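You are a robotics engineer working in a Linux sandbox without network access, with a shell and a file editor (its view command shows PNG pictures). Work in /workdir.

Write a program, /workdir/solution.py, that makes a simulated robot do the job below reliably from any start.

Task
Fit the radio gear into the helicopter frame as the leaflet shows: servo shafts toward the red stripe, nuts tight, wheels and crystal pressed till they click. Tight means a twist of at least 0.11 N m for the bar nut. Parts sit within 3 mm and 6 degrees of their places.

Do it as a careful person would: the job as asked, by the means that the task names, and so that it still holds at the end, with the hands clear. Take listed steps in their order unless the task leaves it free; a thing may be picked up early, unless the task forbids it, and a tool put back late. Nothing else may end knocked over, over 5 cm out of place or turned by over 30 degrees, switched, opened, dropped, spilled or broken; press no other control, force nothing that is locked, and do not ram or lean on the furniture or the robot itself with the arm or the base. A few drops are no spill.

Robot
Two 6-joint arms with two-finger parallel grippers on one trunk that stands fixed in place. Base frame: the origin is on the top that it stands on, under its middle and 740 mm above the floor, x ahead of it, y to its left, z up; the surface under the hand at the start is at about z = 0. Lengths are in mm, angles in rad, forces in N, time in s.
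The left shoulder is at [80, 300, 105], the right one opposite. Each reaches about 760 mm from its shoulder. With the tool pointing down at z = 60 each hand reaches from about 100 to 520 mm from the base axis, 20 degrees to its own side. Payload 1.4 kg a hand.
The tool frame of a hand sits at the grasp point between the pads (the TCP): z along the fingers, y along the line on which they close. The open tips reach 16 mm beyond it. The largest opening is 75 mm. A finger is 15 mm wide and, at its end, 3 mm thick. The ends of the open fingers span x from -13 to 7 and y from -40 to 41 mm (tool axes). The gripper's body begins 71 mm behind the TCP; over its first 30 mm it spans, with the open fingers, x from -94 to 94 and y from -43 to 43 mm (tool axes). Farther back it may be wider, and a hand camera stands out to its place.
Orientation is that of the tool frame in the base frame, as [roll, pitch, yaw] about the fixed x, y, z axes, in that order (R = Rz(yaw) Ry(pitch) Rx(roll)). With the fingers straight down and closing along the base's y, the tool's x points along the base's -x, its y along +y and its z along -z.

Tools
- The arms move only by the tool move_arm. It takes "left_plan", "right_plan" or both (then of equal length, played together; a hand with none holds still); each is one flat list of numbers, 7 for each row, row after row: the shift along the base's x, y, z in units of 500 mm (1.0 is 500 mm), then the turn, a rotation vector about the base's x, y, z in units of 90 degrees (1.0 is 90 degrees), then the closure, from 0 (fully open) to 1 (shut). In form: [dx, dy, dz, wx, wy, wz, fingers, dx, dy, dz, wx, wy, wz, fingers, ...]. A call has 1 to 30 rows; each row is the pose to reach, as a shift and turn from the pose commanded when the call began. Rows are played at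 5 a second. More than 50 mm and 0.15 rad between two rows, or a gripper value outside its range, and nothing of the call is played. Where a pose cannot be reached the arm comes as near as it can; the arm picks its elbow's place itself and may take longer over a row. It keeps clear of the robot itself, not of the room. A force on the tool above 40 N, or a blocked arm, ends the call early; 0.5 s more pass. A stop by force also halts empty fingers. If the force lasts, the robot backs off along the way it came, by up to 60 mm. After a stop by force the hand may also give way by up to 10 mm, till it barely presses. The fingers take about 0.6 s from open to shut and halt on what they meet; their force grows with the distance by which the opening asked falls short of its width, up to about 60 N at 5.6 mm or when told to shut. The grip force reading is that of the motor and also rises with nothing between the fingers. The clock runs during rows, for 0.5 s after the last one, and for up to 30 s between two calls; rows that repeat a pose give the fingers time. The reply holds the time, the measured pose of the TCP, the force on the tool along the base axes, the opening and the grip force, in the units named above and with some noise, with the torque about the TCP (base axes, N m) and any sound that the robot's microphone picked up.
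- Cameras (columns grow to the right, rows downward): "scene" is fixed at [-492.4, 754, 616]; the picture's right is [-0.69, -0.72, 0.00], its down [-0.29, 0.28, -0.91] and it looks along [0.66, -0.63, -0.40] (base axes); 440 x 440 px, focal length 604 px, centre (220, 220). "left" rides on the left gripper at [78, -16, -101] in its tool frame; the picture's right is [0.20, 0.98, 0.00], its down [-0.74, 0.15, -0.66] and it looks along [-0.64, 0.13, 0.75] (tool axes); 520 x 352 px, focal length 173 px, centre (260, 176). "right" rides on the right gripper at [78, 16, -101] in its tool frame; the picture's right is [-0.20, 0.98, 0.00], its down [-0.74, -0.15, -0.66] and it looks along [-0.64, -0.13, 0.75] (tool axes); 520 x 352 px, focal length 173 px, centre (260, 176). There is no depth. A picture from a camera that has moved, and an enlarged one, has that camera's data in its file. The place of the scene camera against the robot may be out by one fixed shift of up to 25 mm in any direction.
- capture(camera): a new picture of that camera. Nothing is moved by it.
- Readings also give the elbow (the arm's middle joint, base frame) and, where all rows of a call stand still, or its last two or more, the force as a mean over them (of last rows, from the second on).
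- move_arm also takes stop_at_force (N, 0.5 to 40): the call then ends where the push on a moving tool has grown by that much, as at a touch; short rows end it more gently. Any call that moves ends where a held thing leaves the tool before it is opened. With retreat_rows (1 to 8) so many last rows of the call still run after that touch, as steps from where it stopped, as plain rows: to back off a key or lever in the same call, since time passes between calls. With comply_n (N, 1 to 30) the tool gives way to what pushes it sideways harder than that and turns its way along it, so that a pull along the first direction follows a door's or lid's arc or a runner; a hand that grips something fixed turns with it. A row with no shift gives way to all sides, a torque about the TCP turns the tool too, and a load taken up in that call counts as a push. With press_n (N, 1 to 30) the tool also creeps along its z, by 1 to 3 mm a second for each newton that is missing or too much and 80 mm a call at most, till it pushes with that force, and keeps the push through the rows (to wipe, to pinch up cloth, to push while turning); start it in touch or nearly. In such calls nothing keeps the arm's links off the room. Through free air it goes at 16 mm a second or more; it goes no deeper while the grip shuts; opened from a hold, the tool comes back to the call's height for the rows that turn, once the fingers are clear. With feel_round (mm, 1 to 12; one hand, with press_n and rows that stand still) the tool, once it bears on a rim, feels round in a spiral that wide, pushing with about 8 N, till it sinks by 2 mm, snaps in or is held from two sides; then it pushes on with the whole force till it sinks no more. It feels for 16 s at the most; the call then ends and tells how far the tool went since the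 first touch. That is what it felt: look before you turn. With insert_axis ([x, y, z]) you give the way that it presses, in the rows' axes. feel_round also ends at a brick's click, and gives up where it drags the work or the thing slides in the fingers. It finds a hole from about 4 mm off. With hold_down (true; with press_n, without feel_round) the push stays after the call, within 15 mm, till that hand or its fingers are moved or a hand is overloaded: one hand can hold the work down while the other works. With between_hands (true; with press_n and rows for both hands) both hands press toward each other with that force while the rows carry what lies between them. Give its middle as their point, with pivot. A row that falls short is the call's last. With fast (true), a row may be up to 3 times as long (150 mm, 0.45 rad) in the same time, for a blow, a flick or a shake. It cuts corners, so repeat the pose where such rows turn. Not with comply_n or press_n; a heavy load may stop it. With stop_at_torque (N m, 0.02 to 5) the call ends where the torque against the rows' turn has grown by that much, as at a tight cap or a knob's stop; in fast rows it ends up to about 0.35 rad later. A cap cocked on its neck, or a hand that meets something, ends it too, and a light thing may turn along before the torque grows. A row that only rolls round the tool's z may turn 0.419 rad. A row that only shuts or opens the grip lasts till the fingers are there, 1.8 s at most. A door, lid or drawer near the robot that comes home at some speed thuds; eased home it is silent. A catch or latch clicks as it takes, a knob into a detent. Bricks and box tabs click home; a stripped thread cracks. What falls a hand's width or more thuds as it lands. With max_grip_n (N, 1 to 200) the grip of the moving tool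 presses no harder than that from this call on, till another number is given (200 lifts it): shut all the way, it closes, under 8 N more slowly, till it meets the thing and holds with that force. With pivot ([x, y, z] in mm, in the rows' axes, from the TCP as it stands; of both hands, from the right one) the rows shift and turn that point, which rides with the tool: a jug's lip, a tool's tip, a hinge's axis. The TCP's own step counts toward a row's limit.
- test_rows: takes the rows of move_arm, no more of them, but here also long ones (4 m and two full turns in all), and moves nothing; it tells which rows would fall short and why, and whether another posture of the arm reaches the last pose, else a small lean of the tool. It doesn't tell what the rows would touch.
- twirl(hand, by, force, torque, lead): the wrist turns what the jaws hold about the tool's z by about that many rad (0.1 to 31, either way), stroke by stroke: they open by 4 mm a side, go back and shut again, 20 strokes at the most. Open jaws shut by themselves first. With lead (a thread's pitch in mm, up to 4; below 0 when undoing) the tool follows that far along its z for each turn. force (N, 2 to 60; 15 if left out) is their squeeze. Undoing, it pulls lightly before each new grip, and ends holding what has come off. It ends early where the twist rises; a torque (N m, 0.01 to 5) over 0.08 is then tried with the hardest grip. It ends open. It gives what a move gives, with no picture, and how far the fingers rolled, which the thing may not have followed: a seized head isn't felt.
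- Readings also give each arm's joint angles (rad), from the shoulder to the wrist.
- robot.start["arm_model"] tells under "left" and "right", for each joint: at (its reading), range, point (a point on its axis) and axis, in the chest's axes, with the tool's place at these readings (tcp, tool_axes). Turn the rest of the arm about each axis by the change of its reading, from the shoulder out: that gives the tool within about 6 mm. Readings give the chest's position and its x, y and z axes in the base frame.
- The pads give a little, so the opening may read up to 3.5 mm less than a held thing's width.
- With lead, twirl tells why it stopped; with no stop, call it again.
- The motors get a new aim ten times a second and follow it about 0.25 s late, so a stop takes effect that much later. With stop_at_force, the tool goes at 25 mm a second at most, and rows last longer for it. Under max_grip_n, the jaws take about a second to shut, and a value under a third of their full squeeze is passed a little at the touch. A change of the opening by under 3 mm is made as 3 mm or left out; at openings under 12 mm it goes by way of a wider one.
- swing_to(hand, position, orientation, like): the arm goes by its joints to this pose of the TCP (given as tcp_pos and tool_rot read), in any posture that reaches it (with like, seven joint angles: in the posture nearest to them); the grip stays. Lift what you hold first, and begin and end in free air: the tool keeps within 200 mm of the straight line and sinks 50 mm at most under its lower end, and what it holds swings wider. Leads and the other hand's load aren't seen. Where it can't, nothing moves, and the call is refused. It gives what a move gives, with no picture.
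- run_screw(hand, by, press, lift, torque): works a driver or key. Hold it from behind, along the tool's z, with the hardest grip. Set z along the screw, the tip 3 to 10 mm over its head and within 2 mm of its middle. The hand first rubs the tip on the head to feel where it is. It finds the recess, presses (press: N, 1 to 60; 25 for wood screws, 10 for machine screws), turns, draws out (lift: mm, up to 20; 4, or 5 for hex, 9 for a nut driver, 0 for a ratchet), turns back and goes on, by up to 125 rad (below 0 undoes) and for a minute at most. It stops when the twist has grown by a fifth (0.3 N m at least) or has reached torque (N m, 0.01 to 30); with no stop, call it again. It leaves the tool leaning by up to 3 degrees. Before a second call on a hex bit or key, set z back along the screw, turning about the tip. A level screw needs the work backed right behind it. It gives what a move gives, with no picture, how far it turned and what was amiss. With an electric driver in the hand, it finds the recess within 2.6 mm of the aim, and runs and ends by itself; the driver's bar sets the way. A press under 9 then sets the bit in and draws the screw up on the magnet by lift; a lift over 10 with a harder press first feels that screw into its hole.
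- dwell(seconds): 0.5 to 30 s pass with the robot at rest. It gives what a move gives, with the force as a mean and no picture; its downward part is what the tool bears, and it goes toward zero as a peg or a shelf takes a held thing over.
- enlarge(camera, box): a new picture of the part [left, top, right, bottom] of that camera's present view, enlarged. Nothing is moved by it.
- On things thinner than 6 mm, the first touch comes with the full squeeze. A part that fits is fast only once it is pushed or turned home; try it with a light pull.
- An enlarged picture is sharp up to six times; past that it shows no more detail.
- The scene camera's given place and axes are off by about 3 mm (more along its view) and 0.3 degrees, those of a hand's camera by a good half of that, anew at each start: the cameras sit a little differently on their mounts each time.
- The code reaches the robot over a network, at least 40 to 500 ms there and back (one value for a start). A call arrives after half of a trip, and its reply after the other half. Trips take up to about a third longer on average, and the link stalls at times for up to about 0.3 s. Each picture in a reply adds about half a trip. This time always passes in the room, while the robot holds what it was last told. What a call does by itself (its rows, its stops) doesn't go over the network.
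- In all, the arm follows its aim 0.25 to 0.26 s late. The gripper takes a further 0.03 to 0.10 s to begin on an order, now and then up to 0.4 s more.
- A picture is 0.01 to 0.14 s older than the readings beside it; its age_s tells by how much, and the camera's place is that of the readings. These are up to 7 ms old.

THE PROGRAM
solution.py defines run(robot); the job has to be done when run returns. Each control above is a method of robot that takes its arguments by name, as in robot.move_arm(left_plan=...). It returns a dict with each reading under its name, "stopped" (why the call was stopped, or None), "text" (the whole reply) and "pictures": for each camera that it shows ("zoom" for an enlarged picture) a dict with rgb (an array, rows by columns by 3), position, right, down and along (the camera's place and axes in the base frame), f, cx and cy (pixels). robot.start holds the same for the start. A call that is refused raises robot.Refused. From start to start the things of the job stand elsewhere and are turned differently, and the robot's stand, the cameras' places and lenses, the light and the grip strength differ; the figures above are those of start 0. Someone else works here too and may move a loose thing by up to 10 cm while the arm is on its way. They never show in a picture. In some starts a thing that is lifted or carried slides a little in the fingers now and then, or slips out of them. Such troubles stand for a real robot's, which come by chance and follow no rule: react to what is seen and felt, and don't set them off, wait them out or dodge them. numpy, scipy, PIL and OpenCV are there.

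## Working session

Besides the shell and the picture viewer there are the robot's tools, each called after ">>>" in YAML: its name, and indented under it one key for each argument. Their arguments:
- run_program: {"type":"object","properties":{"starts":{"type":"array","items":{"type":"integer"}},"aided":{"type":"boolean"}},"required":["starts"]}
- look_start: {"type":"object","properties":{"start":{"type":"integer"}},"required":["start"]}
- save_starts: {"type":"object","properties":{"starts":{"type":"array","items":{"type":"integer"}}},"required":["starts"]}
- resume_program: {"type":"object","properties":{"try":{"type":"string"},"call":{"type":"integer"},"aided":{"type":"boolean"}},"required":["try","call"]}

Start 0 reads:
time_s: 0.0
left_tcp_pos: [398.1, 293.0, 113.3]
left_tool_rot: [-3.127, -0.009, -3.138]
left_wrist_force: [0.4, -0.2, -0.5]
left_moment: [0.01, -0.03, -0.03]
left_width: 74.9
left_finger_force: 0.1
left_joint angles: [0.012, 0.438, 0.0, 1.337, 1.375, 1.557, 0.016]
left_elbow: [192.0, 298.0, 344.2]
right_tcp_pos: [399.3, -294.2, 121.3]
right_tool_rot: [3.128, -0.017, 3.135]
right_wrist_force: [-1.5, 0.3, 0.0]
right_moment: [0.02, 0.0, 0.01]
right_width: 74.9
right_finger_force: 0.0
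right_joint angles: [0.009, 0.454, 0.0, 1.285, 1.419, 1.557, 0.016]
right_elbow: [195.9, -298.9, 341.9]
chest position: [-0.1, 0.0, 105.0]
chest axes: [[1.0, 0.0, 0.0], [0.0, 1.0, 0.0], [0.0, 0.0, 1.0]]
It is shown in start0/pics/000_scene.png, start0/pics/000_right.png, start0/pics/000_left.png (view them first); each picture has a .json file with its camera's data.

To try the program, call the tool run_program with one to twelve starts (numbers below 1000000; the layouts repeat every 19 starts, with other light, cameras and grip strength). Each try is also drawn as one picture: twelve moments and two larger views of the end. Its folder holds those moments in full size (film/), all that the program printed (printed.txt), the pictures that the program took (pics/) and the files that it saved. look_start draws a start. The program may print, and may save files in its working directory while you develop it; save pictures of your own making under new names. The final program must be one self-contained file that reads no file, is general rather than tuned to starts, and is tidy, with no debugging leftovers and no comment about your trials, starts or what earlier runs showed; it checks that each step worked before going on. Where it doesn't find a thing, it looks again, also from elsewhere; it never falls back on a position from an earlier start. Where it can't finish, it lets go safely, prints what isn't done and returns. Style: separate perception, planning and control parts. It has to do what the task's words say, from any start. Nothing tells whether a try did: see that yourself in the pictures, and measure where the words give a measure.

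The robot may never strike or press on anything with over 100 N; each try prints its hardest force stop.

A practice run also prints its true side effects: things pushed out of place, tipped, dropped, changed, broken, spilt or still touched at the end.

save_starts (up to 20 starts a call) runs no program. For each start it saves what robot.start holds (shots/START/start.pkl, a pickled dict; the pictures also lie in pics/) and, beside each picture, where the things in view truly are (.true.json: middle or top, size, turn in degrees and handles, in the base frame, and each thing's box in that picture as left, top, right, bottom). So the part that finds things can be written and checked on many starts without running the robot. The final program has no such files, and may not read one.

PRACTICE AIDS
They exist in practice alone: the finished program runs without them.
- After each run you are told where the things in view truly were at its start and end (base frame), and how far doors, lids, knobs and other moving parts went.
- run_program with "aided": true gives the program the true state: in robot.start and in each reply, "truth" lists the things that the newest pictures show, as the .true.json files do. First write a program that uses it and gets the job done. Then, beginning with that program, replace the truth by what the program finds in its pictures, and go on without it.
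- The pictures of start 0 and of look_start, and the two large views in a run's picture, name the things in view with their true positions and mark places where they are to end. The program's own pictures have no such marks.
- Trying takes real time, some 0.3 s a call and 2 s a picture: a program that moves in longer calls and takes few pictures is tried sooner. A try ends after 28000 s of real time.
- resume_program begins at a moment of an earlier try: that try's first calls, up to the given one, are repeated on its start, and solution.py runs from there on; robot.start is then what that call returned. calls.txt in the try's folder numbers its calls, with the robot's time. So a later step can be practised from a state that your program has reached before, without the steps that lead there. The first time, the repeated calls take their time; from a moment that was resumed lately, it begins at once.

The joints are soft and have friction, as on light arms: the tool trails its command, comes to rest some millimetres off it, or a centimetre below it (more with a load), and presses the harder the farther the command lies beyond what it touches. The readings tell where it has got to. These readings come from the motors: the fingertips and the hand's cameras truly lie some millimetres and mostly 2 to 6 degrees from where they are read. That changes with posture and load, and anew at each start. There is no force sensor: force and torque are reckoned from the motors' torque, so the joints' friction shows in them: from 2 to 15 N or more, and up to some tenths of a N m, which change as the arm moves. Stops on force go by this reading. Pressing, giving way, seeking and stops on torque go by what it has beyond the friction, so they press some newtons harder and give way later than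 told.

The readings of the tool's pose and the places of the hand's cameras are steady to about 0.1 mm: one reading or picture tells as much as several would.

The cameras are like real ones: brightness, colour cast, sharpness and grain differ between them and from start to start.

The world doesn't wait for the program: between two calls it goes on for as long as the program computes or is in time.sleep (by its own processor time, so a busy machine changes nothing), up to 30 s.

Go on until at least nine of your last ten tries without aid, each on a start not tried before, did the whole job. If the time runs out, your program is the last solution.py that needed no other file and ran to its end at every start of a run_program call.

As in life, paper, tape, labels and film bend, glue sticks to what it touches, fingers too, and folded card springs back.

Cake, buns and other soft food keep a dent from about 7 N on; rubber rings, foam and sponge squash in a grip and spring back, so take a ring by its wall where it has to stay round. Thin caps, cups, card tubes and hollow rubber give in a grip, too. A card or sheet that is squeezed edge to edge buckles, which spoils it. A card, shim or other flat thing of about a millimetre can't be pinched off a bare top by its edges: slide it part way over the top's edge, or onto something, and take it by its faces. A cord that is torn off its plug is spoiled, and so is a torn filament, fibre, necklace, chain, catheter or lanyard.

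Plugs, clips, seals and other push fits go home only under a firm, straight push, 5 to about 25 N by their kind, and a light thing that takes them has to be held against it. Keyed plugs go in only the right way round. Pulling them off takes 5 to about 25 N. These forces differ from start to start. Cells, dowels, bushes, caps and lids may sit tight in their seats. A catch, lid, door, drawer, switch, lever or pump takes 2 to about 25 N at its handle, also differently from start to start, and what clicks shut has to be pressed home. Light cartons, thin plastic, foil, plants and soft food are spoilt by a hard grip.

```bash
cd /workdir; ls -laR . | head -50; cat start0/pics/*.json; nproc; free -g; python3 -c "import cv2, scipy, numpy; print(cv2.__version__, scipy.__version__, numpy.__version__)"
```

```text
.:
total 16
drwxr-xr-x  4 agent agent 4096 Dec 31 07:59 .
drwxr-xr-x 22 root  root  4096 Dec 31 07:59 ..
drwxr-xr-x  2 agent agent 4096 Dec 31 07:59 pics
drwxr-xr-x  3 agent agent 4096 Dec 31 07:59 start0

./pics:
total 8
drwxr-xr-x 2 agent agent 4096 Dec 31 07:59 .
drwxr-xr-x 4 agent agent 4096 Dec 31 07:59 ..

./start0:
total 12
drwxr-xr-x 3 agent agent 4096 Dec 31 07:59 .
drwxr-xr-x 4 agent agent 4096 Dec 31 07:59 ..
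drwxr-xr-x 2 agent agent 4096 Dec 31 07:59 pics

./start0/pics:
total 836
drwxr-xr-x 2 agent agent   4096 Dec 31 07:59 .
drwxr-xr-x 3 agent agent   4096 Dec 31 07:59 ..
-rw-r--r-- 1 agent agent    195 Jan  1  1970 000_left.json
-rw-r--r-- 1 agent agent 284021 Jan  1  1970 000_left.png
-rw-r--r-- 1 agent agent    196 Jan  1  1970 000_right.json
-rw-r--r-- 1 agent agent 236140 Jan  1  1970 000_right.png
-rw-r--r-- 1 agent agent    196 Jan  1  1970 000_scene.json
-rw-r--r-- 1 agent agent 310554 Jan  1  1970 000_scene.png
{"position": [321.2, 278.2, 215.0], "right": [-0.2069, 0.9783, -0.0127], "down": [0.7434, 0.1656, 0.6481], "along": [0.636, 0.1246, -0.7615], "f": 173.0, "cx": 260.0, "cy": 176.0, "age_s": 0.045}{"position": [324.4, -278.7, 224.5], "right": [0.209, 0.9779, 0.0096], "down": [0.7483, -0.1663, 0.6422], "along": [0.6296, -0.1271, -0.7665], "f": 173.0, "cx": 260.0, "cy": 176.0, "age_s": 0.031}{"position": [-492.4, 754.0, 616.0], "right": [-0.6915, -0.7224, 0.0], "down": [-0.2924, 0.2799, -0.9144], "along": [0.6605, -0.6323, -0.4048], "f": 604.4, "cx": 220.0, "cy": 220.0, "age_s": 0.02}2
               total        used        free      shared  buff/cache   available
Mem:               3           0           3           0           0           3
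Swap:              0           0           0
4.12.0 1.16.1 2.3.5
```

View /workdir/start0/pics/000_scene.png

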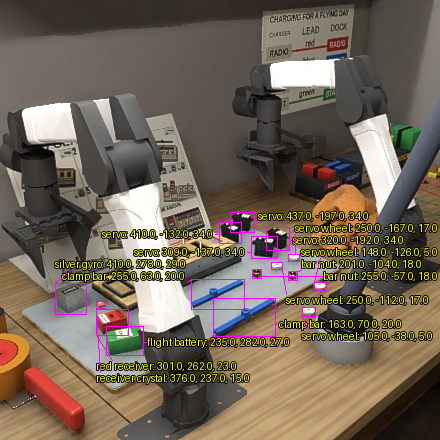

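View /workdir/start0/pics/000_right.png

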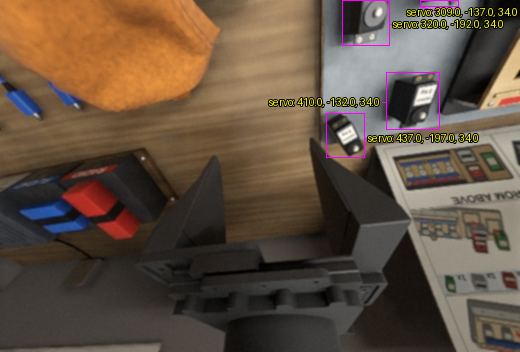

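View /workdir/start0/pics/000_left.png

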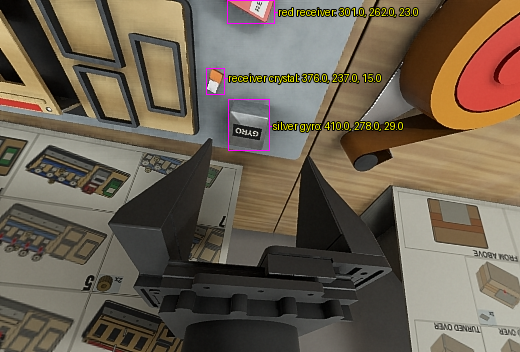

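>>> save_starts:
  starts: [0,1,2,3,4,5,6,7,8,9,10,11,12,13,14,15,16,17,18]

```text
shots/0: start.pkl, pics/000_scene.true.json, pics/000_right.true.json, pics/000_left.true.json
shots/1: start.pkl, pics/000_scene.true.json, pics/000_right.true.json, pics/000_left.true.json
shots/2: start.pkl, pics/000_scene.true.json, pics/000_right.true.json, pics/000_left.true.json
shots/3: start.pkl, pics/000_scene.true.json, pics/000_right.true.json, pics/000_left.true.json
shots/4: start.pkl, pics/000_scene.true.json, pics/000_right.true.json, pics/000_left.true.json
shots/5: start.pkl, pics/000_scene.true.json, pics/000_right.true.json, pics/000_left.true.json
shots/6: start.pkl, pics/000_scene.true.json, pics/000_right.true.json, pics/000_left.true.json
shots/7: start.pkl, pics/000_scene.true.json, pics/000_right.true.json, pics/000_left.true.json
shots/8: start.pkl, pics/000_scene.true.json, pics/000_right.true.json, pics/000_left.true.json
shots/9: start.pkl, pics/000_scene.true.json, pics/000_right.true.json, pics/000_left.true.json
shots/10: start.pkl, pics/000_scene.true.json, pics/000_right.true.json, pics/000_left.true.json
shots/11: start.pkl, pics/000_scene.true.json, pics/000_right.true.json, pics/000_left.true.json
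shots/12: start.pkl, pics/000_scene.true.json, pics/000_right.true.json, pics/000_left.true.json
shots/13: start.pkl, pics/000_scene.true.json, pics/000_right.true.json, pics/000_left.true.json
shots/14: start.pkl, pics/000_scene.true.json, pics/000_right.true.json, pics/000_left.true.json
shots/15: start.pkl, pics/000_scene.true.json, pics/000_right.true.json, pics/000_left.true.json
shots/16: start.pkl, pics/000_scene.true.json, pics/000_right.true.json, pics/000_left.true.json
shots/17: start.pkl, pics/000_scene.true.json, pics/000_right.true.json, pics/000_left.true.json
shots/18: start.pkl, pics/000_scene.true.json, pics/000_right.true.json, pics/000_left.true.json
```

>>> look_start:
  start: 1

```text
time_s: 0.0
left_tcp_pos: [395.6, 293.5, 119.2]
left_tool_rot: [-3.131, -0.018, -3.135]
left_wrist_force: [-0.4, 0.2, 0.4]
left_moment: [0.0, 0.0, -0.02]
left_width: 75.0
left_finger_force: 0.1
left_joint angles: [0.01, 0.436, 0.0, 1.316, 1.405, 1.559, 0.017]
left_elbow: [192.0, 298.0, 344.1]
right_tcp_pos: [398.4, -293.4, 121.4]
right_tool_rot: [3.129, -0.017, 3.135]
right_wrist_force: [0.8, 0.0, -0.1]
right_moment: [0.01, -0.03, 0.01]
right_width: 75.0
right_finger_force: 0.1
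right_joint angles: [0.01, 0.452, 0.0, 1.286, 1.421, 1.559, 0.017]
right_elbow: [195.0, -298.9, 342.9]
chest position: [0.0, -0.0, 105.0]
chest axes: [[1.0, 0.0, 0.0], [0.0, 1.0, 0.0], [0.0, 0.0, 1.0]]
pictures: runs/002_start1/pics/000_scene.png, runs/002_start1/pics/000_right.png, runs/002_start1/pics/000_left.png
```

```bash
cd /workdir; python3 -c "
import json
for c in ['scene','right','left']:
    d=json.load(open(f'shots/0/pics/000_{c}.true.json'))
    print(c, type(d))
    for x in (d if isinstance(d,list) else d.items()): print('  ',x)
import pickle
s=pickle.load(open('shots/0/start.pkl','rb'))
for k,v in s.items():
    if k!='pictures': print(k,v)
    else: print({a:{x:(y if x!='rgb' else y.shape) for x,y in b.items()} for a,b in v.items()})
"; ls shots/0/pics
```

```text
scene <class 'dict'>
   ('time_s', 0.0)
   ('things', [{'name': 'servo', 'centre': [410.0, -132.0, 34.0], 'size': [20.0, 54.0, 43.0], 'yaw': -90.0, 'tilt': 0, 'foot_top_z': [12.0, 55.0], 'box': [219, 222, 241, 243]}, {'name': 'servo', 'centre': [437.0, -197.0, 34.0], 'size': [20.0, 54.0, 43.0], 'yaw': -63.0, 'tilt': 0, 'foot_top_z': [12.0, 55.0], 'box': [230, 212, 254, 232]}, {'name': 'servo', 'centre': [309.0, -137.0, 34.0], 'size': [20.0, 54.0, 43.0], 'yaw': -57.0, 'tilt': 0, 'foot_top_z': [12.0, 55.0], 'box': [251, 236, 277, 258]}, {'name': 'servo', 'centre': [320.0, -192.0, 34.0], 'size': [20.0, 54.0, 43.0], 'yaw': -90.0, 'tilt': 0, 'foot_top_z': [12.0, 55.0], 'box': [266, 227, 289, 250]}, {'name': 'clamp bar', 'centre': [255.0, 63.0, 20.0], 'size': [152.0, 16.0, 16.0], 'yaw': -90.0, 'tilt': 0, 'foot_top_z': [12.0, 28.0], 'box': [191, 279, 244, 309]}, {'name': 'clamp bar', 'centre': [163.0, 70.0, 20.0], 'size': [152.0, 16.0, 16.0], 'yaw': 92.0, 'tilt': 0, 'foot_top_z': [12.0, 28.0], 'box':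 [213, 298, 275, 336]}, {'name': 'flight battery', 'centre': [235.0, 282.0, 27.0], 'size': [29.0, 56.0, 29.0], 'yaw': -23.0, 'tilt': 0, 'foot_top_z': [12.0, 41.0], 'box': [106, 326, 143, 355]}, {'name': 'silver gyro', 'centre': [410.0, 278.0, 29.0], 'size': [40.0, 40.0, 34.0], 'yaw': -90.0, 'tilt': 0, 'foot_top_z': [12.0, 46.0], 'box': [55, 283, 86, 314]}, {'name': 'red receiver', 'centre': [301.0, 262.0, 23.0], 'size': [32.0, 46.0, 22.0], 'yaw': 167.0, 'tilt': 0, 'foot_top_z': [12.0, 34.0], 'box': [96, 309, 128, 335]}, {'name': 'bar nut', 'centre': [255.0, -57.0, 18.0], 'size': [18.0, 18.0, 11.0], 'yaw': -90.0, 'tilt': 0, 'foot_top_z': [12.0, 23.0], 'box': [252, 269, 261, 278]}, {'name': 'bar nut', 'centre': [201.0, -104.0, 18.0], 'size': [18.0, 18.0, 11.0], 'yaw': 119.0, 'tilt': 0, 'foot_top_z': [12.0, 23.0], 'box': [288, 271, 297, 280]}, {'name': 'servo wheel', 'centre': [250.0, -112.0, 17.0], 'size': [23.0, 23.0, 9.0], 'yaw': -90.0, 'tilt': 0, 'foot_top_z': [12.0, 21.0], 'box': [271, 262, 282, 269]}, {'name': 'servo wheel', 'centre': [250.0, -167.0, 17.0], 'size': [23.0, 23.0, 9.0], 'yaw': -90.0, 'tilt': 0, 'foot_top_z': [12.0, 21.0], 'box': [288, 254, 299, 261]}, {'name': 'servo wheel', 'centre': [148.0, -126.0, 5.0], 'size': [23.0, 23.0, 9.0], 'yaw': 153.0, 'tilt': 0, 'foot_top_z': [0.0, 9.0], 'box': [314, 282, 326, 290]}, {'name': 'servo wheel', 'centre': [105.0, -38.0, 5.0], 'size': [23.0, 23.0, 9.0], 'yaw': 30.0, 'tilt': 0, 'foot_top_z': [0.0, 9.0], 'box': [302, 307, 315, 316]}, {'name': 'receiver crystal', 'centre': [376.0, 237.0, 15.0], 'size': [12.0, 6.0, 21.0], 'yaw': -108.0, 'tilt': 90, 'foot_top_z': [12.0, 18.0], 'box': [96, 299, 105, 308]}])
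right <class 'dict'>
   ('time_s', 0.0)
   ('things', [{'name': 'servo', 'centre': [410.0, -132.0, 34.0], 'size': [20.0, 54.0, 43.0], 'yaw': -90.0, 'tilt': 0, 'foot_top_z': [12.0, 55.0], 'box': [386, 72, 439, 129]}, {'name': 'servo', 'centre': [437.0, -197.0, 34.0], 'size': [20.0, 54.0, 43.0], 'yaw': -63.0, 'tilt': 0, 'foot_top_z': [12.0, 55.0], 'box': [326, 113, 364, 157]}, {'name': 'servo', 'centre': [309.0, -137.0, 34.0], 'size': [20.0, 54.0, 43.0], 'yaw': -57.0, 'tilt': 0, 'foot_top_z': [12.0, 55.0], 'box': [420, 0, 458, 6]}, {'name': 'servo', 'centre': [320.0, -192.0, 34.0], 'size': [20.0, 54.0, 43.0], 'yaw': -90.0, 'tilt': 0, 'foot_top_z': [12.0, 55.0], 'box': [342, 0, 389, 45]}, {'name': 'clamp bar', 'centre': [255.0, 63.0, 20.0], 'size': [152.0, 16.0, 16.0], 'yaw': -90.0, 'tilt': 0, 'foot_top_z': [12.0, 28.0]}, {'name': 'clamp bar', 'centre': [163.0, 70.0, 20.0], 'size': [152.0, 16.0, 16.0], 'yaw': 92.0, 'tilt': 0, 'foot_top_z': [12.0, 28.0]}, {'name': 'flight battery', 'centre': [235.0, 282.0, 27.0], 'size': [29.0, 56.0, 29.0], 'yaw': -23.0, 'tilt': 0, 'foot_top_z': [12.0, 41.0]}, {'name': 'silver gyro', 'centre': [410.0, 278.0, 29.0], 'size': [40.0, 40.0, 34.0], 'yaw': -90.0, 'tilt': 0, 'foot_top_z': [12.0, 46.0]}, {'name': 'red receiver', 'centre': [301.0, 262.0, 23.0], 'size': [32.0, 46.0, 22.0], 'yaw': 167.0, 'tilt': 0, 'foot_top_z': [12.0, 34.0]}, {'name': 'bar nut', 'centre': [255.0, -57.0, 18.0], 'size': [18.0, 18.0, 11.0], 'yaw': -90.0, 'tilt': 0, 'foot_top_z': [12.0, 23.0]}, {'name': 'bar nut', 'centre': [201.0, -104.0, 18.0], 'size': [18.0, 18.0, 11.0], 'yaw': 119.0, 'tilt': 0, 'foot_top_z': [12.0, 23.0]}, {'name': 'servo wheel', 'centre': [250.0, -112.0, 17.0], 'size': [23.0, 23.0, 9.0], 'yaw': -90.0, 'tilt': 0, 'foot_top_z': [12.0, 21.0]}, {'name': 'servo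 wheel', 'centre': [250.0, -167.0, 17.0], 'size': [23.0, 23.0, 9.0], 'yaw': -90.0, 'tilt': 0, 'foot_top_z': [12.0, 21.0]}, {'name': 'servo wheel', 'centre': [148.0, -126.0, 5.0], 'size': [23.0, 23.0, 9.0], 'yaw': 153.0, 'tilt': 0, 'foot_top_z': [0.0, 9.0]}, {'name': 'servo wheel', 'centre': [105.0, -38.0, 5.0], 'size': [23.0, 23.0, 9.0], 'yaw': 30.0, 'tilt': 0, 'foot_top_z': [0.0, 9.0]}, {'name': 'receiver crystal', 'centre': [376.0, 237.0, 15.0], 'size': [12.0, 6.0, 21.0], 'yaw': -108.0, 'tilt': 90, 'foot_top_z': [12.0, 18.0]}])
left <class 'dict'>
   ('time_s', 0.0)
   ('things', [{'name': 'servo', 'centre': [410.0, -132.0, 34.0], 'size': [20.0, 54.0, 43.0], 'yaw': -90.0, 'tilt': 0, 'foot_top_z': [12.0, 55.0]}, {'name': 'servo', 'centre': [437.0, -197.0, 34.0], 'size': [20.0, 54.0, 43.0], 'yaw': -63.0, 'tilt': 0, 'foot_top_z': [12.0, 55.0]}, {'name': 'servo', 'centre': [309.0, -137.0, 34.0], 'size': [20.0, 54.0, 43.0], 'yaw': -57.0, 'tilt': 0, 'foot_top_z': [12.0, 55.0]}, {'name': 'servo', 'centre': [320.0, -192.0, 34.0], 'size': [20.0, 54.0, 43.0], 'yaw': -90.0, 'tilt': 0, 'foot_top_z': [12.0, 55.0]}, {'name': 'clamp bar', 'centre': [255.0, 63.0, 20.0], 'size': [152.0, 16.0, 16.0], 'yaw': -90.0, 'tilt': 0, 'foot_top_z': [12.0, 28.0]}, {'name': 'clamp bar', 'centre': [163.0, 70.0, 20.0], 'size': [152.0, 16.0, 16.0], 'yaw': 92.0, 'tilt': 0, 'foot_top_z': [12.0, 28.0]}, {'name': 'flight battery', 'centre': [235.0, 282.0, 27.0], 'size': [29.0, 56.0, 29.0], 'yaw': -23.0, 'tilt': 0, 'foot_top_z': [12.0, 41.0]}, {'name': 'silver gyro', 'centre': [410.0, 278.0, 29.0], 'size': [40.0, 40.0, 34.0], 'yaw': -90.0, 'tilt': 0, 'foot_top_z': [12.0, 46.0], 'box': [228, 99, 269, 150]}, {'name': 'red receiver', 'centre': [301.0, 262.0, 23.0], 'size': [32.0, 46.0, 22.0], 'yaw': 167.0, 'tilt':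 0, 'foot_top_z': [12.0, 34.0], 'box': [227, 0, 274, 23]}, {'name': 'bar nut', 'centre': [255.0, -57.0, 18.0], 'size': [18.0, 18.0, 11.0], 'yaw': -90.0, 'tilt': 0, 'foot_top_z': [12.0, 23.0]}, {'name': 'bar nut', 'centre': [201.0, -104.0, 18.0], 'size': [18.0, 18.0, 11.0], 'yaw': 119.0, 'tilt': 0, 'foot_top_z': [12.0, 23.0]}, {'name': 'servo wheel', 'centre': [250.0, -112.0, 17.0], 'size': [23.0, 23.0, 9.0], 'yaw': -90.0, 'tilt': 0, 'foot_top_z': [12.0, 21.0]}, {'name': 'servo wheel', 'centre': [250.0, -167.0, 17.0], 'size': [23.0, 23.0, 9.0], 'yaw': -90.0, 'tilt': 0, 'foot_top_z': [12.0, 21.0]}, {'name': 'servo wheel', 'centre': [148.0, -126.0, 5.0], 'size': [23.0, 23.0, 9.0], 'yaw': 153.0, 'tilt': 0, 'foot_top_z': [0.0, 9.0]}, {'name': 'servo wheel', 'centre': [105.0, -38.0, 5.0], 'size': [23.0, 23.0, 9.0], 'yaw': 30.0, 'tilt': 0, 'foot_top_z': [0.0, 9.0]}, {'name': 'receiver crystal', 'centre': [376.0, 237.0, 15.0], 'size': [12.0, 6.0, 21.0], 'yaw': -108.0, 'tilt': 90, 'foot_top_z': [12.0, 18.0], 'box': [206, 68, 224, 94]}])
stopped None
text time_s: 0.0
left_tcp_pos: [398.1, 293.0, 113.3]
left_tool_rot: [-3.127, -0.009, -3.138]
left_wrist_force: [0.4, -0.2, -0.5]
left_moment: [0.01, -0.03, -0.03]
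left_width: 74.9
left_finger_force: 0.1
left_joint angles: [0.012, 0.438, 0.0, 1.337, 1.375, 1.557, 0.016]
left_elbow: [192.0, 298.0, 344.2]
right_tcp_pos: [399.3, -294.2, 121.3]
right_tool_rot: [3.128, -0.017, 3.135]
right_wrist_force: [-1.5, 0.3, 0.0]
right_moment: [0.02, 0.0, 0.01]
right_width: 74.9
right_finger_force: 0.0
right_joint angles: [0.009, 0.454, 0.0, 1.285, 1.419, 1.557, 0.016]
right_elbow: [195.9, -298.9, 341.9]
chest position: [-0.1, 0.0, 105.0]
chest axes: [[1.0, 0.0, 0.0], [0.0, 1.0, 0.0], [0.0, 0.0, 1.0]]
time_s 0.0
left_tcp_pos [398.1, 293.0, 113.3]
left_tool_rot [-3.127, -0.009, -3.138]
left_wrist_force [0.4, -0.2, -0.5]
left_moment [0.01, -0.03, -0.03]
left_width 74.9
left_finger_force 0.1
left_joint angles [0.012, 0.438, 0.0, 1.337, 1.375, 1.557, 0.016]
left_elbow [192.0, 298.0, 344.2]
right_tcp_pos [399.3, -294.2, 121.3]
right_tool_rot [3.128, -0.017, 3.135]
right_wrist_force [-1.5, 0.3, 0.0]
right_moment [0.02, 0.0, 0.01]
right_width 74.9
right_finger_force 0.0
right_joint angles [0.009, 0.454, 0.0, 1.285, 1.419, 1.557, 0.016]
right_elbow [195.9, -298.9, 341.9]
chest position [-0.1, 0.0, 105.0]
chest axes [[1.0, 0.0, 0.0], [0.0, 1.0, 0.0], [0.0, 0.0, 1.0]]
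{'scene': {'position': array([-492.4,  754. ,  616. ]), 'right': array([-0.6915, -0.7224,  0.    ]), 'down': array([-0.2924,  0.2799, -0.9144]), 'along': array([ 0.6605, -0.6323, -0.4048]), 'f': 604.4, 'cx': 220.0, 'cy': 220.0, 'age_s': 0.02, 'rgb': (440, 440, 3)}, 'right': {'position': array([ 324.4, -278.7,  224.5]), 'right': array([0.209 , 0.9779, 0.0096]), 'down': array([ 0.7483, -0.1663,  0.6422]), 'along': array([ 0.6296, -0.1271, -0.7665]), 'f': 173.0, 'cx': 260.0, 'cy': 176.0, 'age_s': 0.031, 'rgb': (352, 520, 3)}, 'left': {'position': array([321.2, 278.2, 215. ]), 'right': array([-0.2069,  0.9783, -0.0127]), 'down': array([0.7434, 0.1656, 0.6481]), 'along': array([ 0.636 ,  0.1246, -0.7615]), 'f': 173.0, 'cx': 260.0, 'cy': 176.0, 'age_s': 0.045, 'rgb': (352, 520, 3)}}
arm_model {'left': {'at': [0.01187, 0.4379, 0.0, 1.33745, 1.37497, 1.55631, 0.01501], 'range': [[-2.58309, 3.01942], [-1.53589, 2.05949], [0.0, 0.0], [0.03491, 3.05433], [-1.53589, 1.53589], [0.03491, 3.10669], [-2.05949, 2.05949]], 'point': [[60.0, 300.0, -40.9], [80.0, 299.7, 0.0], [80.0, 299.7, 0.0], [191.9, 298.4, 239.1], [444.0, 295.4, 248.1], [482.8, 295.0, 173.8], [443.0, 294.9, 138.8]], 'axis': [[0.0, 0.0, -1.0], [0.0118, 0.9999, 0.0], [0.0, 0.0, 0.0], [0.0118, 0.9999, 0.0], [0.0118, 0.9999, 0.0], [0.9999, -0.0118, -0.0087], [0.0089, 0.0144, 0.9999]], 'slides': [False, False, False, False, False, False, False], 'tcp': [397.9, 292.9, 8.3], 'tool_axes': [[-1.0, -0.0031, 0.0089], [-0.0033, 0.9999, -0.0144], [-0.0089, -0.0144, -0.9999]]}, 'right': {'at': [0.00838, 0.45344, 0.0, 1.28543, 1.41965, 1.55683, 0.01518], 'range': [[-2.58309, 3.01942], [-1.53589, 2.05949], [0.0, 0.0], [0.03491, 3.05433], [-1.53589, 1.53589], [0.03491, 3.10669], [-2.05949, 2.05949]], 'point': [[60.0, -300.0, -40.9], [80.0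, -299.8, 0.0], [80.0, -299.8, 0.0], [195.6, -298.8, 237.4], [447.2, -296.7, 255.6], [485.5, -296.4, 180.9], [445.4, -296.3, 146.3]], 'axis': [[0.0, 0.0, 1.0], [-0.0084, 1.0, 0.0], [0.0, 0.0, 0.0], [-0.0084, 1.0, 0.0], [-0.0084, 1.0, 0.0], [-0.9998, -0.0084, 0.0168], [-0.0169, 0.0138, -0.9998]], 'slides': [False, False, False, False, False, False, False], 'tcp': [399.2, -294.2, 16.1], 'tool_axes': [[-0.9998, 0.0067, 0.017], [0.0069, 0.9999, 0.0137], [-0.0169, 0.0138, -0.9998]]}}
000_left.json
000_left.png
000_left.true.json
000_right.json
000_right.png
000_right.true.json
000_scene.json
000_scene.png
000_scene.true.json
```

View /workdir/runs/002_start1/pics/000_scene.png

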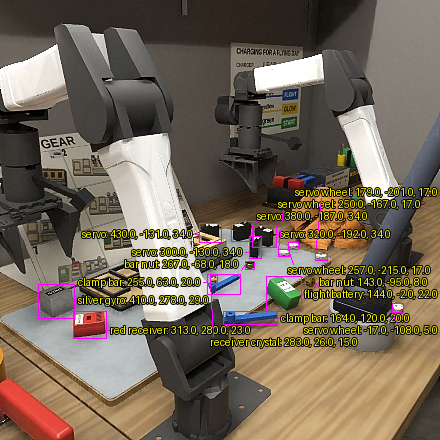

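```bash
cd /workdir; python3 -c "
import json
for s in range(19):
    d=json.load(open(f'shots/{s}/pics/000_scene.true.json'))
    print('---',s)
    by={}
    for t in d['things']:
        by.setdefault(t['name'],[]).append(t)
    for n,l in by.items():
        print('  ',n,l[0]['size'],' | '.join(f\"{int(t['centre'][0])},{int(t['centre'][1])},{int(t['foot_top_z'][0])} y{int(t['yaw'])}\"+(f' t{t[\"tilt\"]}' if t['tilt'] else '') for t in l))
"
python3 -c "
from PIL import Image
W=Image.new('RGB',(440*4,440*3))
for s in range(12):
    W.paste(Image.open(f'shots/{s}/pics/000_scene.png'),(440*(s%4),440*(s//4)))
W.save('pics/scenes.png')
"
```

```text
--- 0
   servo [20.0, 54.0, 43.0] 410,-132,12 y-90 | 437,-197,12 y-63 | 309,-137,12 y-57 | 320,-192,12 y-90
   clamp bar [152.0, 16.0, 16.0] 255,63,12 y-90 | 163,70,12 y92
   flight battery [29.0, 56.0, 29.0] 235,282,12 y-23
   silver gyro [40.0, 40.0, 34.0] 410,278,12 y-90
   red receiver [32.0, 46.0, 22.0] 301,262,12 y167
   bar nut [18.0, 18.0, 11.0] 255,-57,12 y-90 | 201,-104,12 y119
   servo wheel [23.0, 23.0, 9.0] 250,-112,12 y-90 | 250,-167,12 y-90 | 148,-126,0 y153 | 105,-38,0 y30
   receiver crystal [12.0, 6.0, 21.0] 376,237,12 y-108 t90
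--- 1
   servo [20.0, 54.0, 43.0] 430,-131,12 y-7 | 380,-187,12 y165 | 300,-130,12 y26 | 320,-192,12 y-90
   clamp bar [152.0, 16.0, 16.0] 255,63,12 y-90 | 164,120,12 y-127
   flight battery [29.0, 56.0, 29.0] 144,-2,-1 y-101 t17
   silver gyro [40.0, 40.0, 34.0] 410,278,12 y-90
   red receiver [32.0, 46.0, 22.0] 313,280,12 y145
   bar nut [18.0, 18.0, 11.0] 267,-68,12 y65 | 143,-95,-3 y82 t90
   servo wheel [23.0, 23.0, 9.0] 257,-215,12 y-112 | 250,-167,12 y-90 | -17,-108,0 y-33 | 179,-201,12 y38
   receiver crystal [12.0, 6.0, 21.0] 283,26,12 y-135 t90
--- 2
   servo [20.0, 54.0, 43.0] 477,-147,12 y86 | 301,-55,12 y167 | 370,-132,12 y-90 | 292,-250,0 y121 t90
   clamp bar [152.0, 16.0, 16.0] 305,63,12 y-90 | 177,118,-2 y-101 t90
   flight battery [29.0, 56.0, 29.0] 226,319,12 y30
   silver gyro [40.0, 40.0, 34.0] 473,266,12 y-155
   red receiver [32.0, 46.0, 22.0] 339,212,12 y2
   bar nut [18.0, 18.0, 11.0] 344,-38,12 y-101 | 277,166,12 y-70
   servo wheel [23.0, 23.0, 9.0] 300,-167,12 y-90
   receiver crystal [12.0, 6.0, 21.0] 334,134,12 y35 t90Traceback (most recent call last):
  File "<string>", line 10, in <module>
    print('  ',n,l[0]['size'],' | '.join(f"{int(t['centre'][0])},{int(t['centre'][1])},{int(t['foot_top_z'][0])} y{int(t['yaw'])}"+(f' t{t["tilt"]}' if t['tilt'] else '') for t in l))
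                 ~~~~^^^^^^^^
KeyError: 'size'
```

View /workdir/pics/scenes.png

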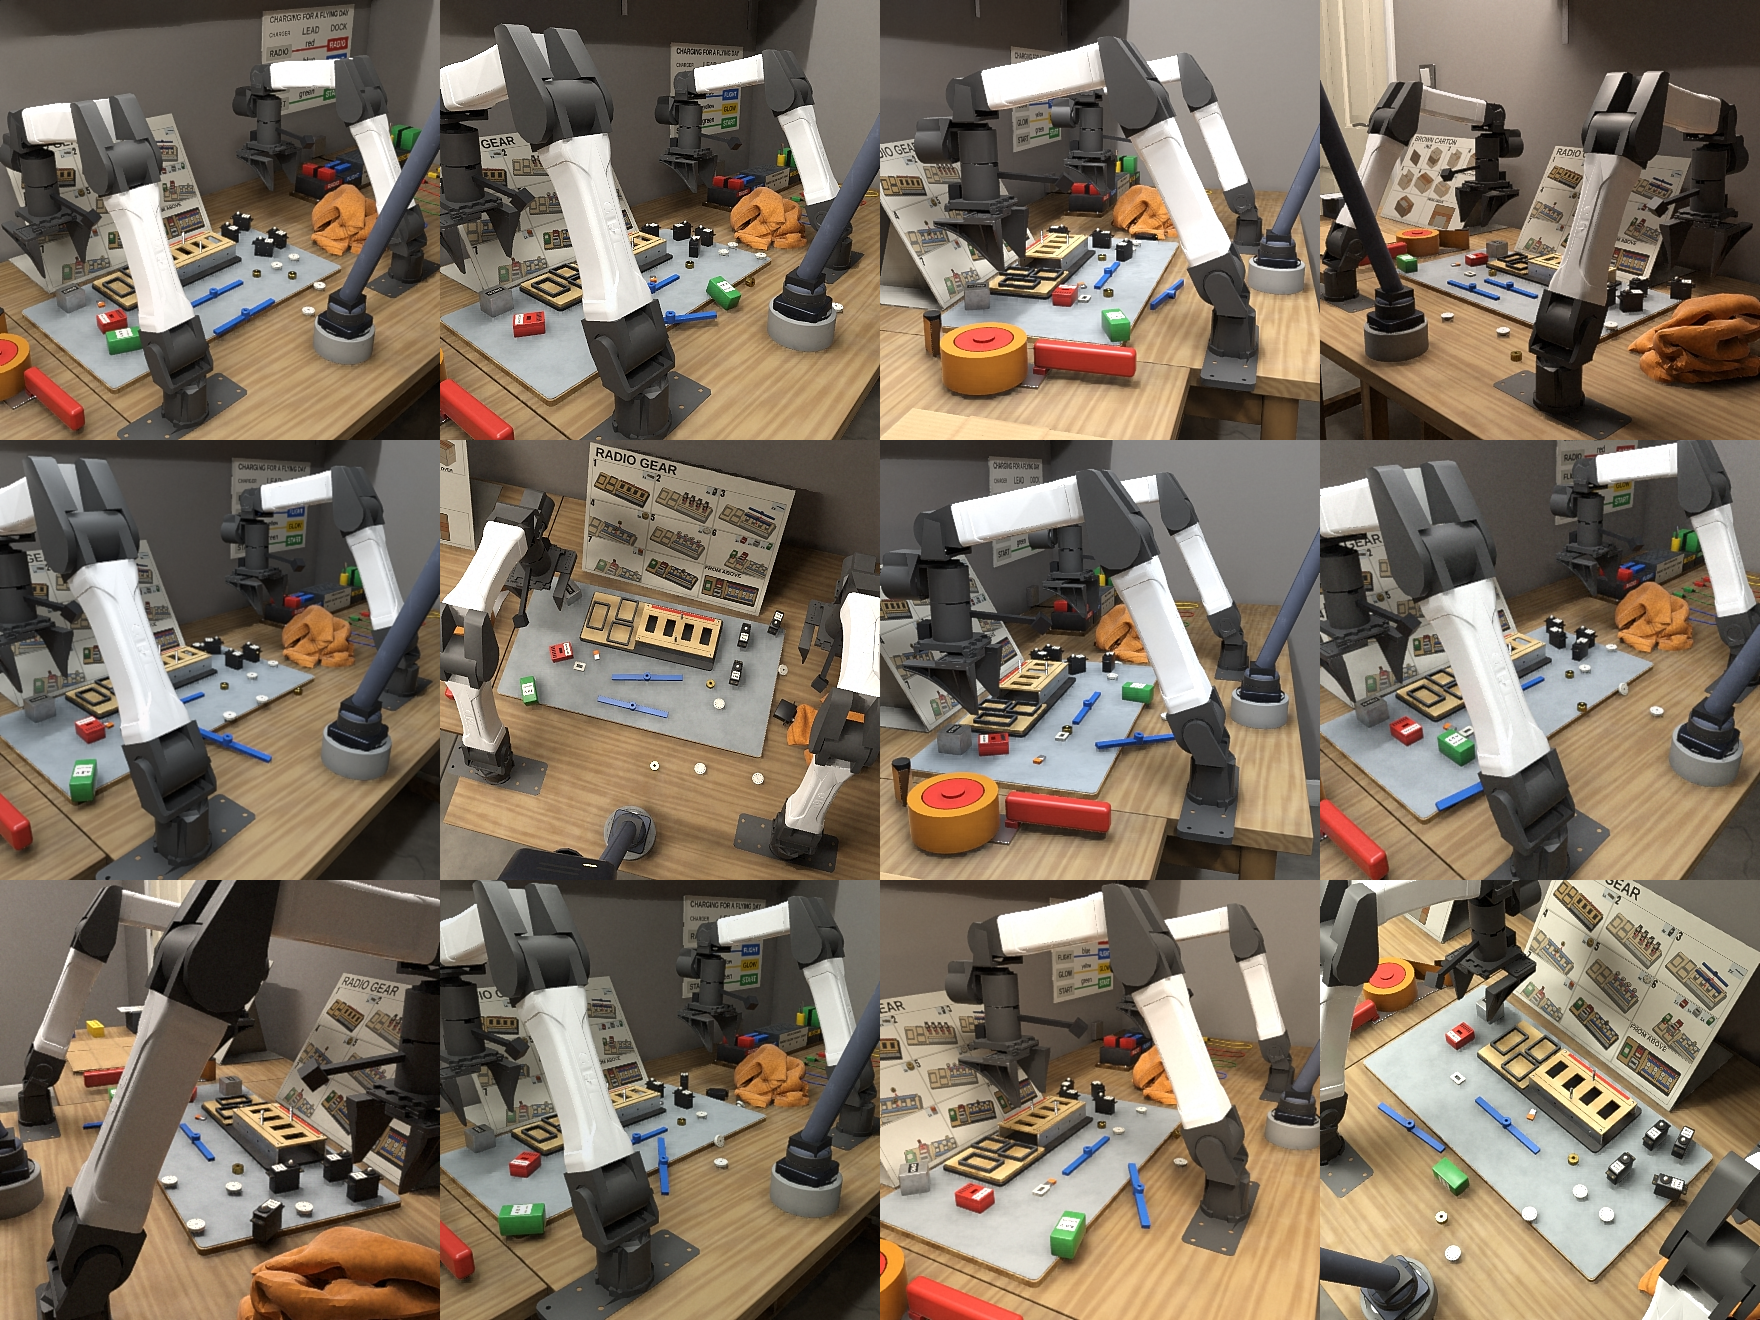

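```bash
cd /workdir; cat > lay.py <<'E'
import json,sys
for s in range(19):
    seen=[];ts=[]
    for c in ['scene','left','right']:
        d=json.load(open(f'shots/{s}/pics/000_{c}.true.json'))
        for t in d['things']:
            t={k:v for k,v in t.items() if k!='box'}
            if t not in ts: ts.append(t)
    print('---',s, json.load(open(f'shots/{s}/pics/000_scene.json'))['position'])
    by={}
    for t in ts:
        by.setdefault(t['name'],[]).append(t)
    for n,l in by.items():
        try:
            print('  ',n,' | '.join(f"{int(t['centre'][0])},{int(t['centre'][1])},{int(t['foot_top_z'][0])} y{int(t['yaw'])}"+(f' t{t["tilt"]}' if t['tilt'] else '') for t in l))
        except Exception as e: print('  ',l)
E
python3 lay.py
```

```text
--- 0 [-492.4, 754.0, 616.0]
   servo 410,-132,12 y-90 | 437,-197,12 y-63 | 309,-137,12 y-57 | 320,-192,12 y-90
   clamp bar 255,63,12 y-90 | 163,70,12 y92
   flight battery 235,282,12 y-23
   silver gyro 410,278,12 y-90
   red receiver 301,262,12 y167
   bar nut 255,-57,12 y-90 | 201,-104,12 y119
   servo wheel 250,-112,12 y-90 | 250,-167,12 y-90 | 148,-126,0 y153 | 105,-38,0 y30
   receiver crystal 376,237,12 y-108 t90
--- 1 [-245.6, 607.9, 396.9]
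   servo 430,-131,12 y-7 | 380,-187,12 y165 | 300,-130,12 y26 | 320,-192,12 y-90
   clamp bar 255,63,12 y-90 | 164,120,12 y-127
   flight battery 144,-2,-1 y-101 t17
   silver gyro 410,278,12 y-90
   red receiver 313,280,12 y145
   bar nut 267,-68,12 y65 | 143,-95,-3 y82 t90
   servo wheel 257,-215,12 y-112 | 250,-167,12 y-90 | -17,-108,0 y-33 | 179,-201,12 y38
   receiver crystal 283,26,12 y-135 t90
--- 2 [10.3, 1119.7, 372.9]
   servo 477,-147,12 y86 | 301,-55,12 y167 | 370,-132,12 y-90 | 292,-250,0 y121 t90
   clamp bar 305,63,12 y-90 | 177,118,-2 y-101 t90
   flight battery 226,319,12 y30
   silver gyro 473,266,12 y-155
   red receiver 339,212,12 y2
   bar nut 344,-38,12 y-101 | 277,166,12 y-70
   servo wheel 300,-167,12 y-90
   receiver crystal 334,134,12 y35 t90
   [{'name': 'orange t-shirt', 'centre': [307.0, -376.0, 37.0], 'corners': [[200.0, -360.0, 2.0], [322.0, -469.0, 14.0], [411.0, -380.0, 12.0], [329.0, -271.0, 12.0]], 'top_z': 108.0, 'own_corners': [[327.0, -431.0, 3.0], [290.0, -377.0, 1.0], [324.0, -284.0, 1.0], [357.0, -355.0, 1.0]], 'lies_open': 0.17, 'neck': [324.0, -337.0, 53.0]}]
   red tape gun 324,459,0 y2
   helicopter frame 430,68,12 y-90
--- 3 [-482.3, -811.6, 406.7]
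   servo 457,-145,12 y93 | 505,-211,12 y28 | 370,-132,12 y-90 | 383,-182,12 y57
   clamp bar 305,63,12 y-90 | 245,109,12 y91
   flight battery 237,332,12 y169
   silver gyro 460,278,12 y-90
   red receiver 377,256,12 y-102
   bar nut 345,163,12 y0 | 109,-165,0 y-73
   servo wheel 286,-211,12 y119 | 159,-78,0 y12 | 135,46,0 y159
   receiver crystal 333,279,12 y70 t90
   [{'name': 'orange t-shirt', 'centre': [307.0, -376.0, 37.0], 'corners': [[200.0, -360.0, 2.0], [322.0, -469.0, 14.0], [411.0, -380.0, 12.0], [283.0, -266.0, 3.0]], 'top_z': 108.0, 'own_corners': [[327.0, -431.0, 3.0], [290.0, -377.0, 1.0], [325.0, -284.0, 1.0], [357.0, -355.0, 1.0]], 'lies_open': 0.17, 'neck': [324.0, -337.0, 53.0]}]
--- 4 [-254.2, 577.4, 397.5]
   servo 457,-110,12 y89 | 466,-162,12 y138 | 370,-132,12 y-90 | 370,-192,12 y-90
   clamp bar 320,95,12 y-94 | 164,111,0 y14 t6
   flight battery 221,332,12 y52
   silver gyro 460,278,12 y-90
   red receiver 337,253,12 y85
   bar nut 307,-34,12 y-93 | 200,-139,0 y-165
   servo wheel 300,-112,12 y-90 | 311,-199,12 y-155 | 213,52,12 y89 | 214,-39,12 y16
   receiver crystal 345,215,12 y-90 t90
--- 5 [-85.8, -96.2, 1242.9]
   servo 460,-132,12 y-90 | 507,-193,12 y80 | 370,-132,12 y-90 | 320,-254,0 y-152 t90
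   clamp bar 321,50,12 y104 | 250,63,12 y-90
   flight battery 227,282,12 y117
   silver gyro 471,269,12 y-128
   red receiver 329,244,12 y28
   bar nut 339,-85,12 y25 | 142,-12,0 y-150
   servo wheel 300,-112,12 y-90 | 412,-229,-4 y96 t33 | 168,-222,0 y-147 | 159,-104,0 y-117
   receiver crystal 344,170,12 y115 t90
--- 6 [33.7, 1077.0, 433.6]
   servo 475,-148,12 y-118 | 460,-192,12 y-90 | 385,-134,12 y-36 | 322,-170,12 y-1
   clamp bar 305,63,12 y-90 | 187,177,0 y-137 t8
   flight battery 225,-7,12 y-98
   silver gyro 460,278,12 y-90
   red receiver 398,270,12 y115
   bar nut 308,177,12 y-180
   servo wheel 300,-112,12 y-90 | 315,-228,-5 y19 t35 | 160,48,0 y148
   receiver crystal 317,285,12 y169 t90
   [{'name': 'orange t-shirt', 'centre': [307.0, -376.0, 37.0], 'corners': [[200.0, -360.0, 2.0], [322.0, -469.0, 14.0], [411.0, -380.0, 12.0], [283.0, -266.0, 3.0]], 'top_z': 108.0, 'own_corners': [[327.0, -431.0, 3.0], [290.0, -377.0, 1.0], [325.0, -284.0, 1.0], [357.0, -355.0, 1.0]], 'lies_open': 0.17, 'neck': [324.0, -337.0, 53.0]}]
   red tape gun 324,459,0 y2
--- 7 [-205.1, 573.5, 474.8]
   servo 414,-148,12 y77 | 460,-192,12 y-90 | 342,-137,12 y10 | 370,-192,12 y-90
   clamp bar 341,63,12 y-94 | 199,257,-1 y83 t28
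   flight battery 280,244,12 y-91
   silver gyro 460,278,12 y-90
   red receiver 375,268,12 y-90
   bar nut 305,-57,12 y-90 | 216,19,12 y25
   servo wheel 312,-209,12 y37 | 297,-95,12 y-111 | 204,-90,-2 y89 t65 | 121,-72,0 y-3
   receiver crystal 340,210,12 y98 t90
--- 8 [36.4, -693.4, 390.4]
   servo 460,-132,12 y-90 | 460,-192,12 y-90 | 370,-132,12 y-90 | 299,-219,12 y121
   clamp bar 305,63,12 y-90 | 206,195,0 y-24 t9
   flight battery 218,299,12 y177
   silver gyro 460,278,12 y-90
   red receiver 362,277,12 y-31
   bar nut 329,-61,12 y-152
   servo wheel 300,-112,12 y-90 | 365,-196,12 y-22 | 219,-182,12 y6 | 221,-61,12 y163
   receiver crystal 349,161,12 y-143 t90
   [{'name': 'orange t-shirt', 'centre': [307.0, -376.0, 37.0], 'corners': [[200.0, -360.0, 2.0], [322.0, -469.0, 14.0], [411.0, -380.0, 12.0], [283.0, -266.0, 3.0]], 'top_z': 108.0, 'own_corners': [[327.0, -431.0, 3.0], [290.0, -377.0, 1.0], [325.0, -284.0, 1.0], [357.0, -355.0, 1.0]], 'lies_open': 0.17, 'neck': [324.0, -337.0, 53.0]}]
--- 9 [-281.1, 589.6, 386.8]
   servo 460,-132,12 y-90 | 448,-218,12 y42 | 370,-132,12 y-90 | 374,-253,0 y-62 t90
   clamp bar 305,63,12 y-90 | 206,92,0 y138 t11
   flight battery 212,344,12 y-38
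   silver gyro 489,275,12 y0
   red receiver 352,262,12 y-150
   bar nut 305,-57,12 y-90
   servo wheel 300,-112,12 y-90 | 288,-227,-6 y165 t61 | 152,8,0 y84 | 205,-50,-1 y90 t73
   receiver crystal 418,-102,12 y156 t90
   [{'name': 'orange t-shirt', 'centre': [307.0, -376.0, 37.0], 'corners': [[200.0, -360.0, 2.0], [322.0, -470.0, 14.0], [411.0, -380.0, 12.0], [283.0, -266.0, 3.0]], 'top_z': 108.0, 'own_corners': [[327.0, -431.0, 3.0], [290.0, -377.0, 1.0], [325.0, -284.0, 1.0], [357.0, -355.0, 1.0]], 'lies_open': 0.17, 'neck': [324.0, -337.0, 53.0]}]
--- 10 [-36.1, 902.1, 378.9]
   servo 460,68,12 y-90 | 494,16,12 y-170 | 370,68,12 y-90 | 425,-6,12 y49
   clamp bar 305,263,12 y-90 | 181,331,0 y121 t10
   flight battery 212,482,12 y12
   silver gyro 487,473,12 y135
   red receiver 375,468,12 y-90
   bar nut 340,141,12 y-157 | 200,98,-2 y-60 t39
   servo wheel 297,154,12 y-7 | 300,33,12 y-90 | 158,203,0 y-24
   receiver crystal 310,375,12 y-1 t90
   helicopter frame 430,268,12 y-90
--- 11 [-36.9, -323.0, 851.6]
   servo 460,-82,12 y-90 | 480,-122,12 y105 | 370,-82,12 y-90 | 399,-157,12 y24
   clamp bar 305,113,12 y-90 | 189,230,0 y98
   flight battery 174,102,0 y168 t90
   silver gyro 460,328,12 y-90
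   red receiver 375,318,12 y-90
   bar nut 335,-14,12 y-72 | 120,60,0 y158
   servo wheel 300,-62,12 y-90 | 300,-117,12 y-90 | 217,-34,12 y-107 | 96,4,0 y-166
   receiver crystal 350,98,12 y-66 t90
--- 12 [138.5, -735.2, 387.7]
   servo 432,-138,12 y-9 | 536,-191,0 y-149 t90 | 394,-130,12 y-3 | 384,-219,12 y104
   clamp bar 305,63,12 y-90 | 245,118,12 y66
   flight battery 227,304,12 y-89
   silver gyro 437,288,12 y-16
   red receiver 375,268,12 y-90
   bar nut 349,-139,12 y-139 | 167,-62,0 y60
   servo wheel 295,-39,12 y101 | 447,-206,12 y-2 | 126,-120,0 y-168 | 237,-1,12 y-16
   receiver crystal 337,36,12 y-167 t90
--- 13 [-148.7, 792.4, 539.1]
   servo 460,68,12 y-90 | 500,28,12 y-97 | 370,68,12 y-90 | 352,-62,0 y131 t90
   clamp bar 305,263,12 y-90 | 187,420,0 y-172 t7
   flight battery 244,511,12 y-112
   silver gyro 473,457,12 y4
   red receiver 357,474,12 y108
   bar nut 330,163,12 y1 | 280,366,12 y145
   servo wheel 300,88,12 y-90 | 150,-8,0 y-46 | 58,163,0 y53
   receiver crystal 325,421,12 y-121 t90
   helicopter frame 430,268,12 y-90
--- 14 [102.3, -207.7, 932.8]
   servo 460,-132,12 y-90 | 496,-206,12 y-122 | 370,-132,12 y-90 | 343,-189,12 y168
   clamp bar 305,63,12 y-90 | 189,140,0 y-4 t7
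   flight battery 223,337,12 y-100
   silver gyro 460,278,12 y-90
   red receiver 334,285,12 y10
   bar nut 322,165,12 y169 | 161,41,0 y-6
   servo wheel 300,-112,12 y-90 | 300,-167,12 y-90 | 166,-171,0 y18 | 118,-121,0 y16
   receiver crystal 497,259,12 y-100 t90
--- 15 [-389.1, -848.8, 403.6]
   servo 485,-126,12 y172 | 460,-192,12 y-90 | 345,126,12 y-179 | 368,-239,-3 y-5 t25
   clamp bar 305,63,12 y-90 | 226,105,12 y90
   flight battery 280,326,12 y-1
   silver gyro 460,278,12 y-90
   red receiver 368,281,12 y29
   bar nut 365,-111,12 y-74 | 131,-42,0 y176
   servo wheel 354,-158,12 y52 | 300,-167,12 y-90 | 187,-60,0 y-35 | 166,19,0 y-136
   receiver crystal 325,-110,12 y-146 t90
--- 16 [-331.2, 1004.4, 489.8]
   servo 460,-32,12 y-90 | 413,-108,12 y-16 | 370,-32,12 y-90 | 357,-120,12 y1
   clamp bar 305,163,12 y-90
   flight battery 280,373,12 y-90
   silver gyro 476,358,12 y-59
   red receiver 400,361,12 y163
   bar nut 344,61,12 y76 | 217,-9,12 y17
   servo wheel 142,62,0 y-131 | 179,-101,0 y-167 t180
   receiver crystal 356,349,12 y142 t90
   [{'name': 'orange t-shirt', 'centre': [307.0, -276.0, 37.0], 'corners': [[200.0, -260.0, 2.0], [322.0, -369.0, 14.0], [411.0, -280.0, 12.0], [283.0, -166.0, 3.0]], 'top_z': 108.0, 'own_corners': [[327.0, -331.0, 3.0], [290.0, -277.0, 1.0], [325.0, -184.0, 1.0], [357.0, -255.0, 1.0]], 'lies_open': 0.17, 'neck': [324.0, -237.0, 53.0]}]
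   helicopter frame 430,168,12 y-90
   radio board 360,168,0 y-90
--- 17 [-246.5, -533.3, 493.2]
   servo 390,-32,12 y-51 | 426,-106,12 y-10 | 320,-32,12 y-90 | 327,-147,0 y-153 t90
   clamp bar 255,163,12 y-90 | 150,244,-1 y73 t19
   flight battery 195,379,12 y165
   silver gyro 410,378,12 y-90
   red receiver 336,370,12 y62
   bar nut 277,43,12 y179 | 230,279,12 y167
   servo wheel 250,-12,12 y-90 | 250,-67,12 y-90 | 100,67,0 y-173 | 227,30,12 y-44
   receiver crystal 284,117,12 y59 t90
--- 18 [-208.4, 577.6, 495.8]
   servo 460,-132,12 y-90 | 486,-251,0 y-124 t90 | 370,-132,12 y-90 | 370,-192,12 y-90
   clamp bar 305,63,12 y-90 | 175,205,-2 y-82 t90
   flight battery 271,228,12 y34
   silver gyro 452,251,12 y179
   red receiver 375,268,12 y-90
   bar nut 318,-44,12 y32 | 234,-162,12 y-172
   servo wheel 300,-112,12 y-90 | 300,-167,12 y-90 | 121,-132,0 y172 | 184,-20,0 y-133
   receiver crystal 341,157,12 y-119 t90
```

```bash
cd /workdir; cat > solution.py <<'E'
def run(robot):
    print([m for m in dir(robot) if not m.startswith('_')])
    for box in ([135,0,365,180],[145,15,220,90],[210,25,285,100],[275,35,350,110],[140,60,215,135],[200,70,275,145],[265,80,340,155],[135,95,210,170],[195,105,270,180],[255,115,330,190],[130,130,300,250],[190,150,290,250],[130,140,210,220],[100,190,170,260],[260,160,360,280],[150,220,250,300]):
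        r=robot.enlarge(camera='scene',box=box)
        z=r['pictures']['zoom']
        print(box,z['rgb'].shape,z['f'],z['cx'],z['cy'],r.get('time_s'), list(r.keys()))
    print(r['text'])
    for t in r.get('truth',[]): print(t)
E
```

```text
(no output)
```

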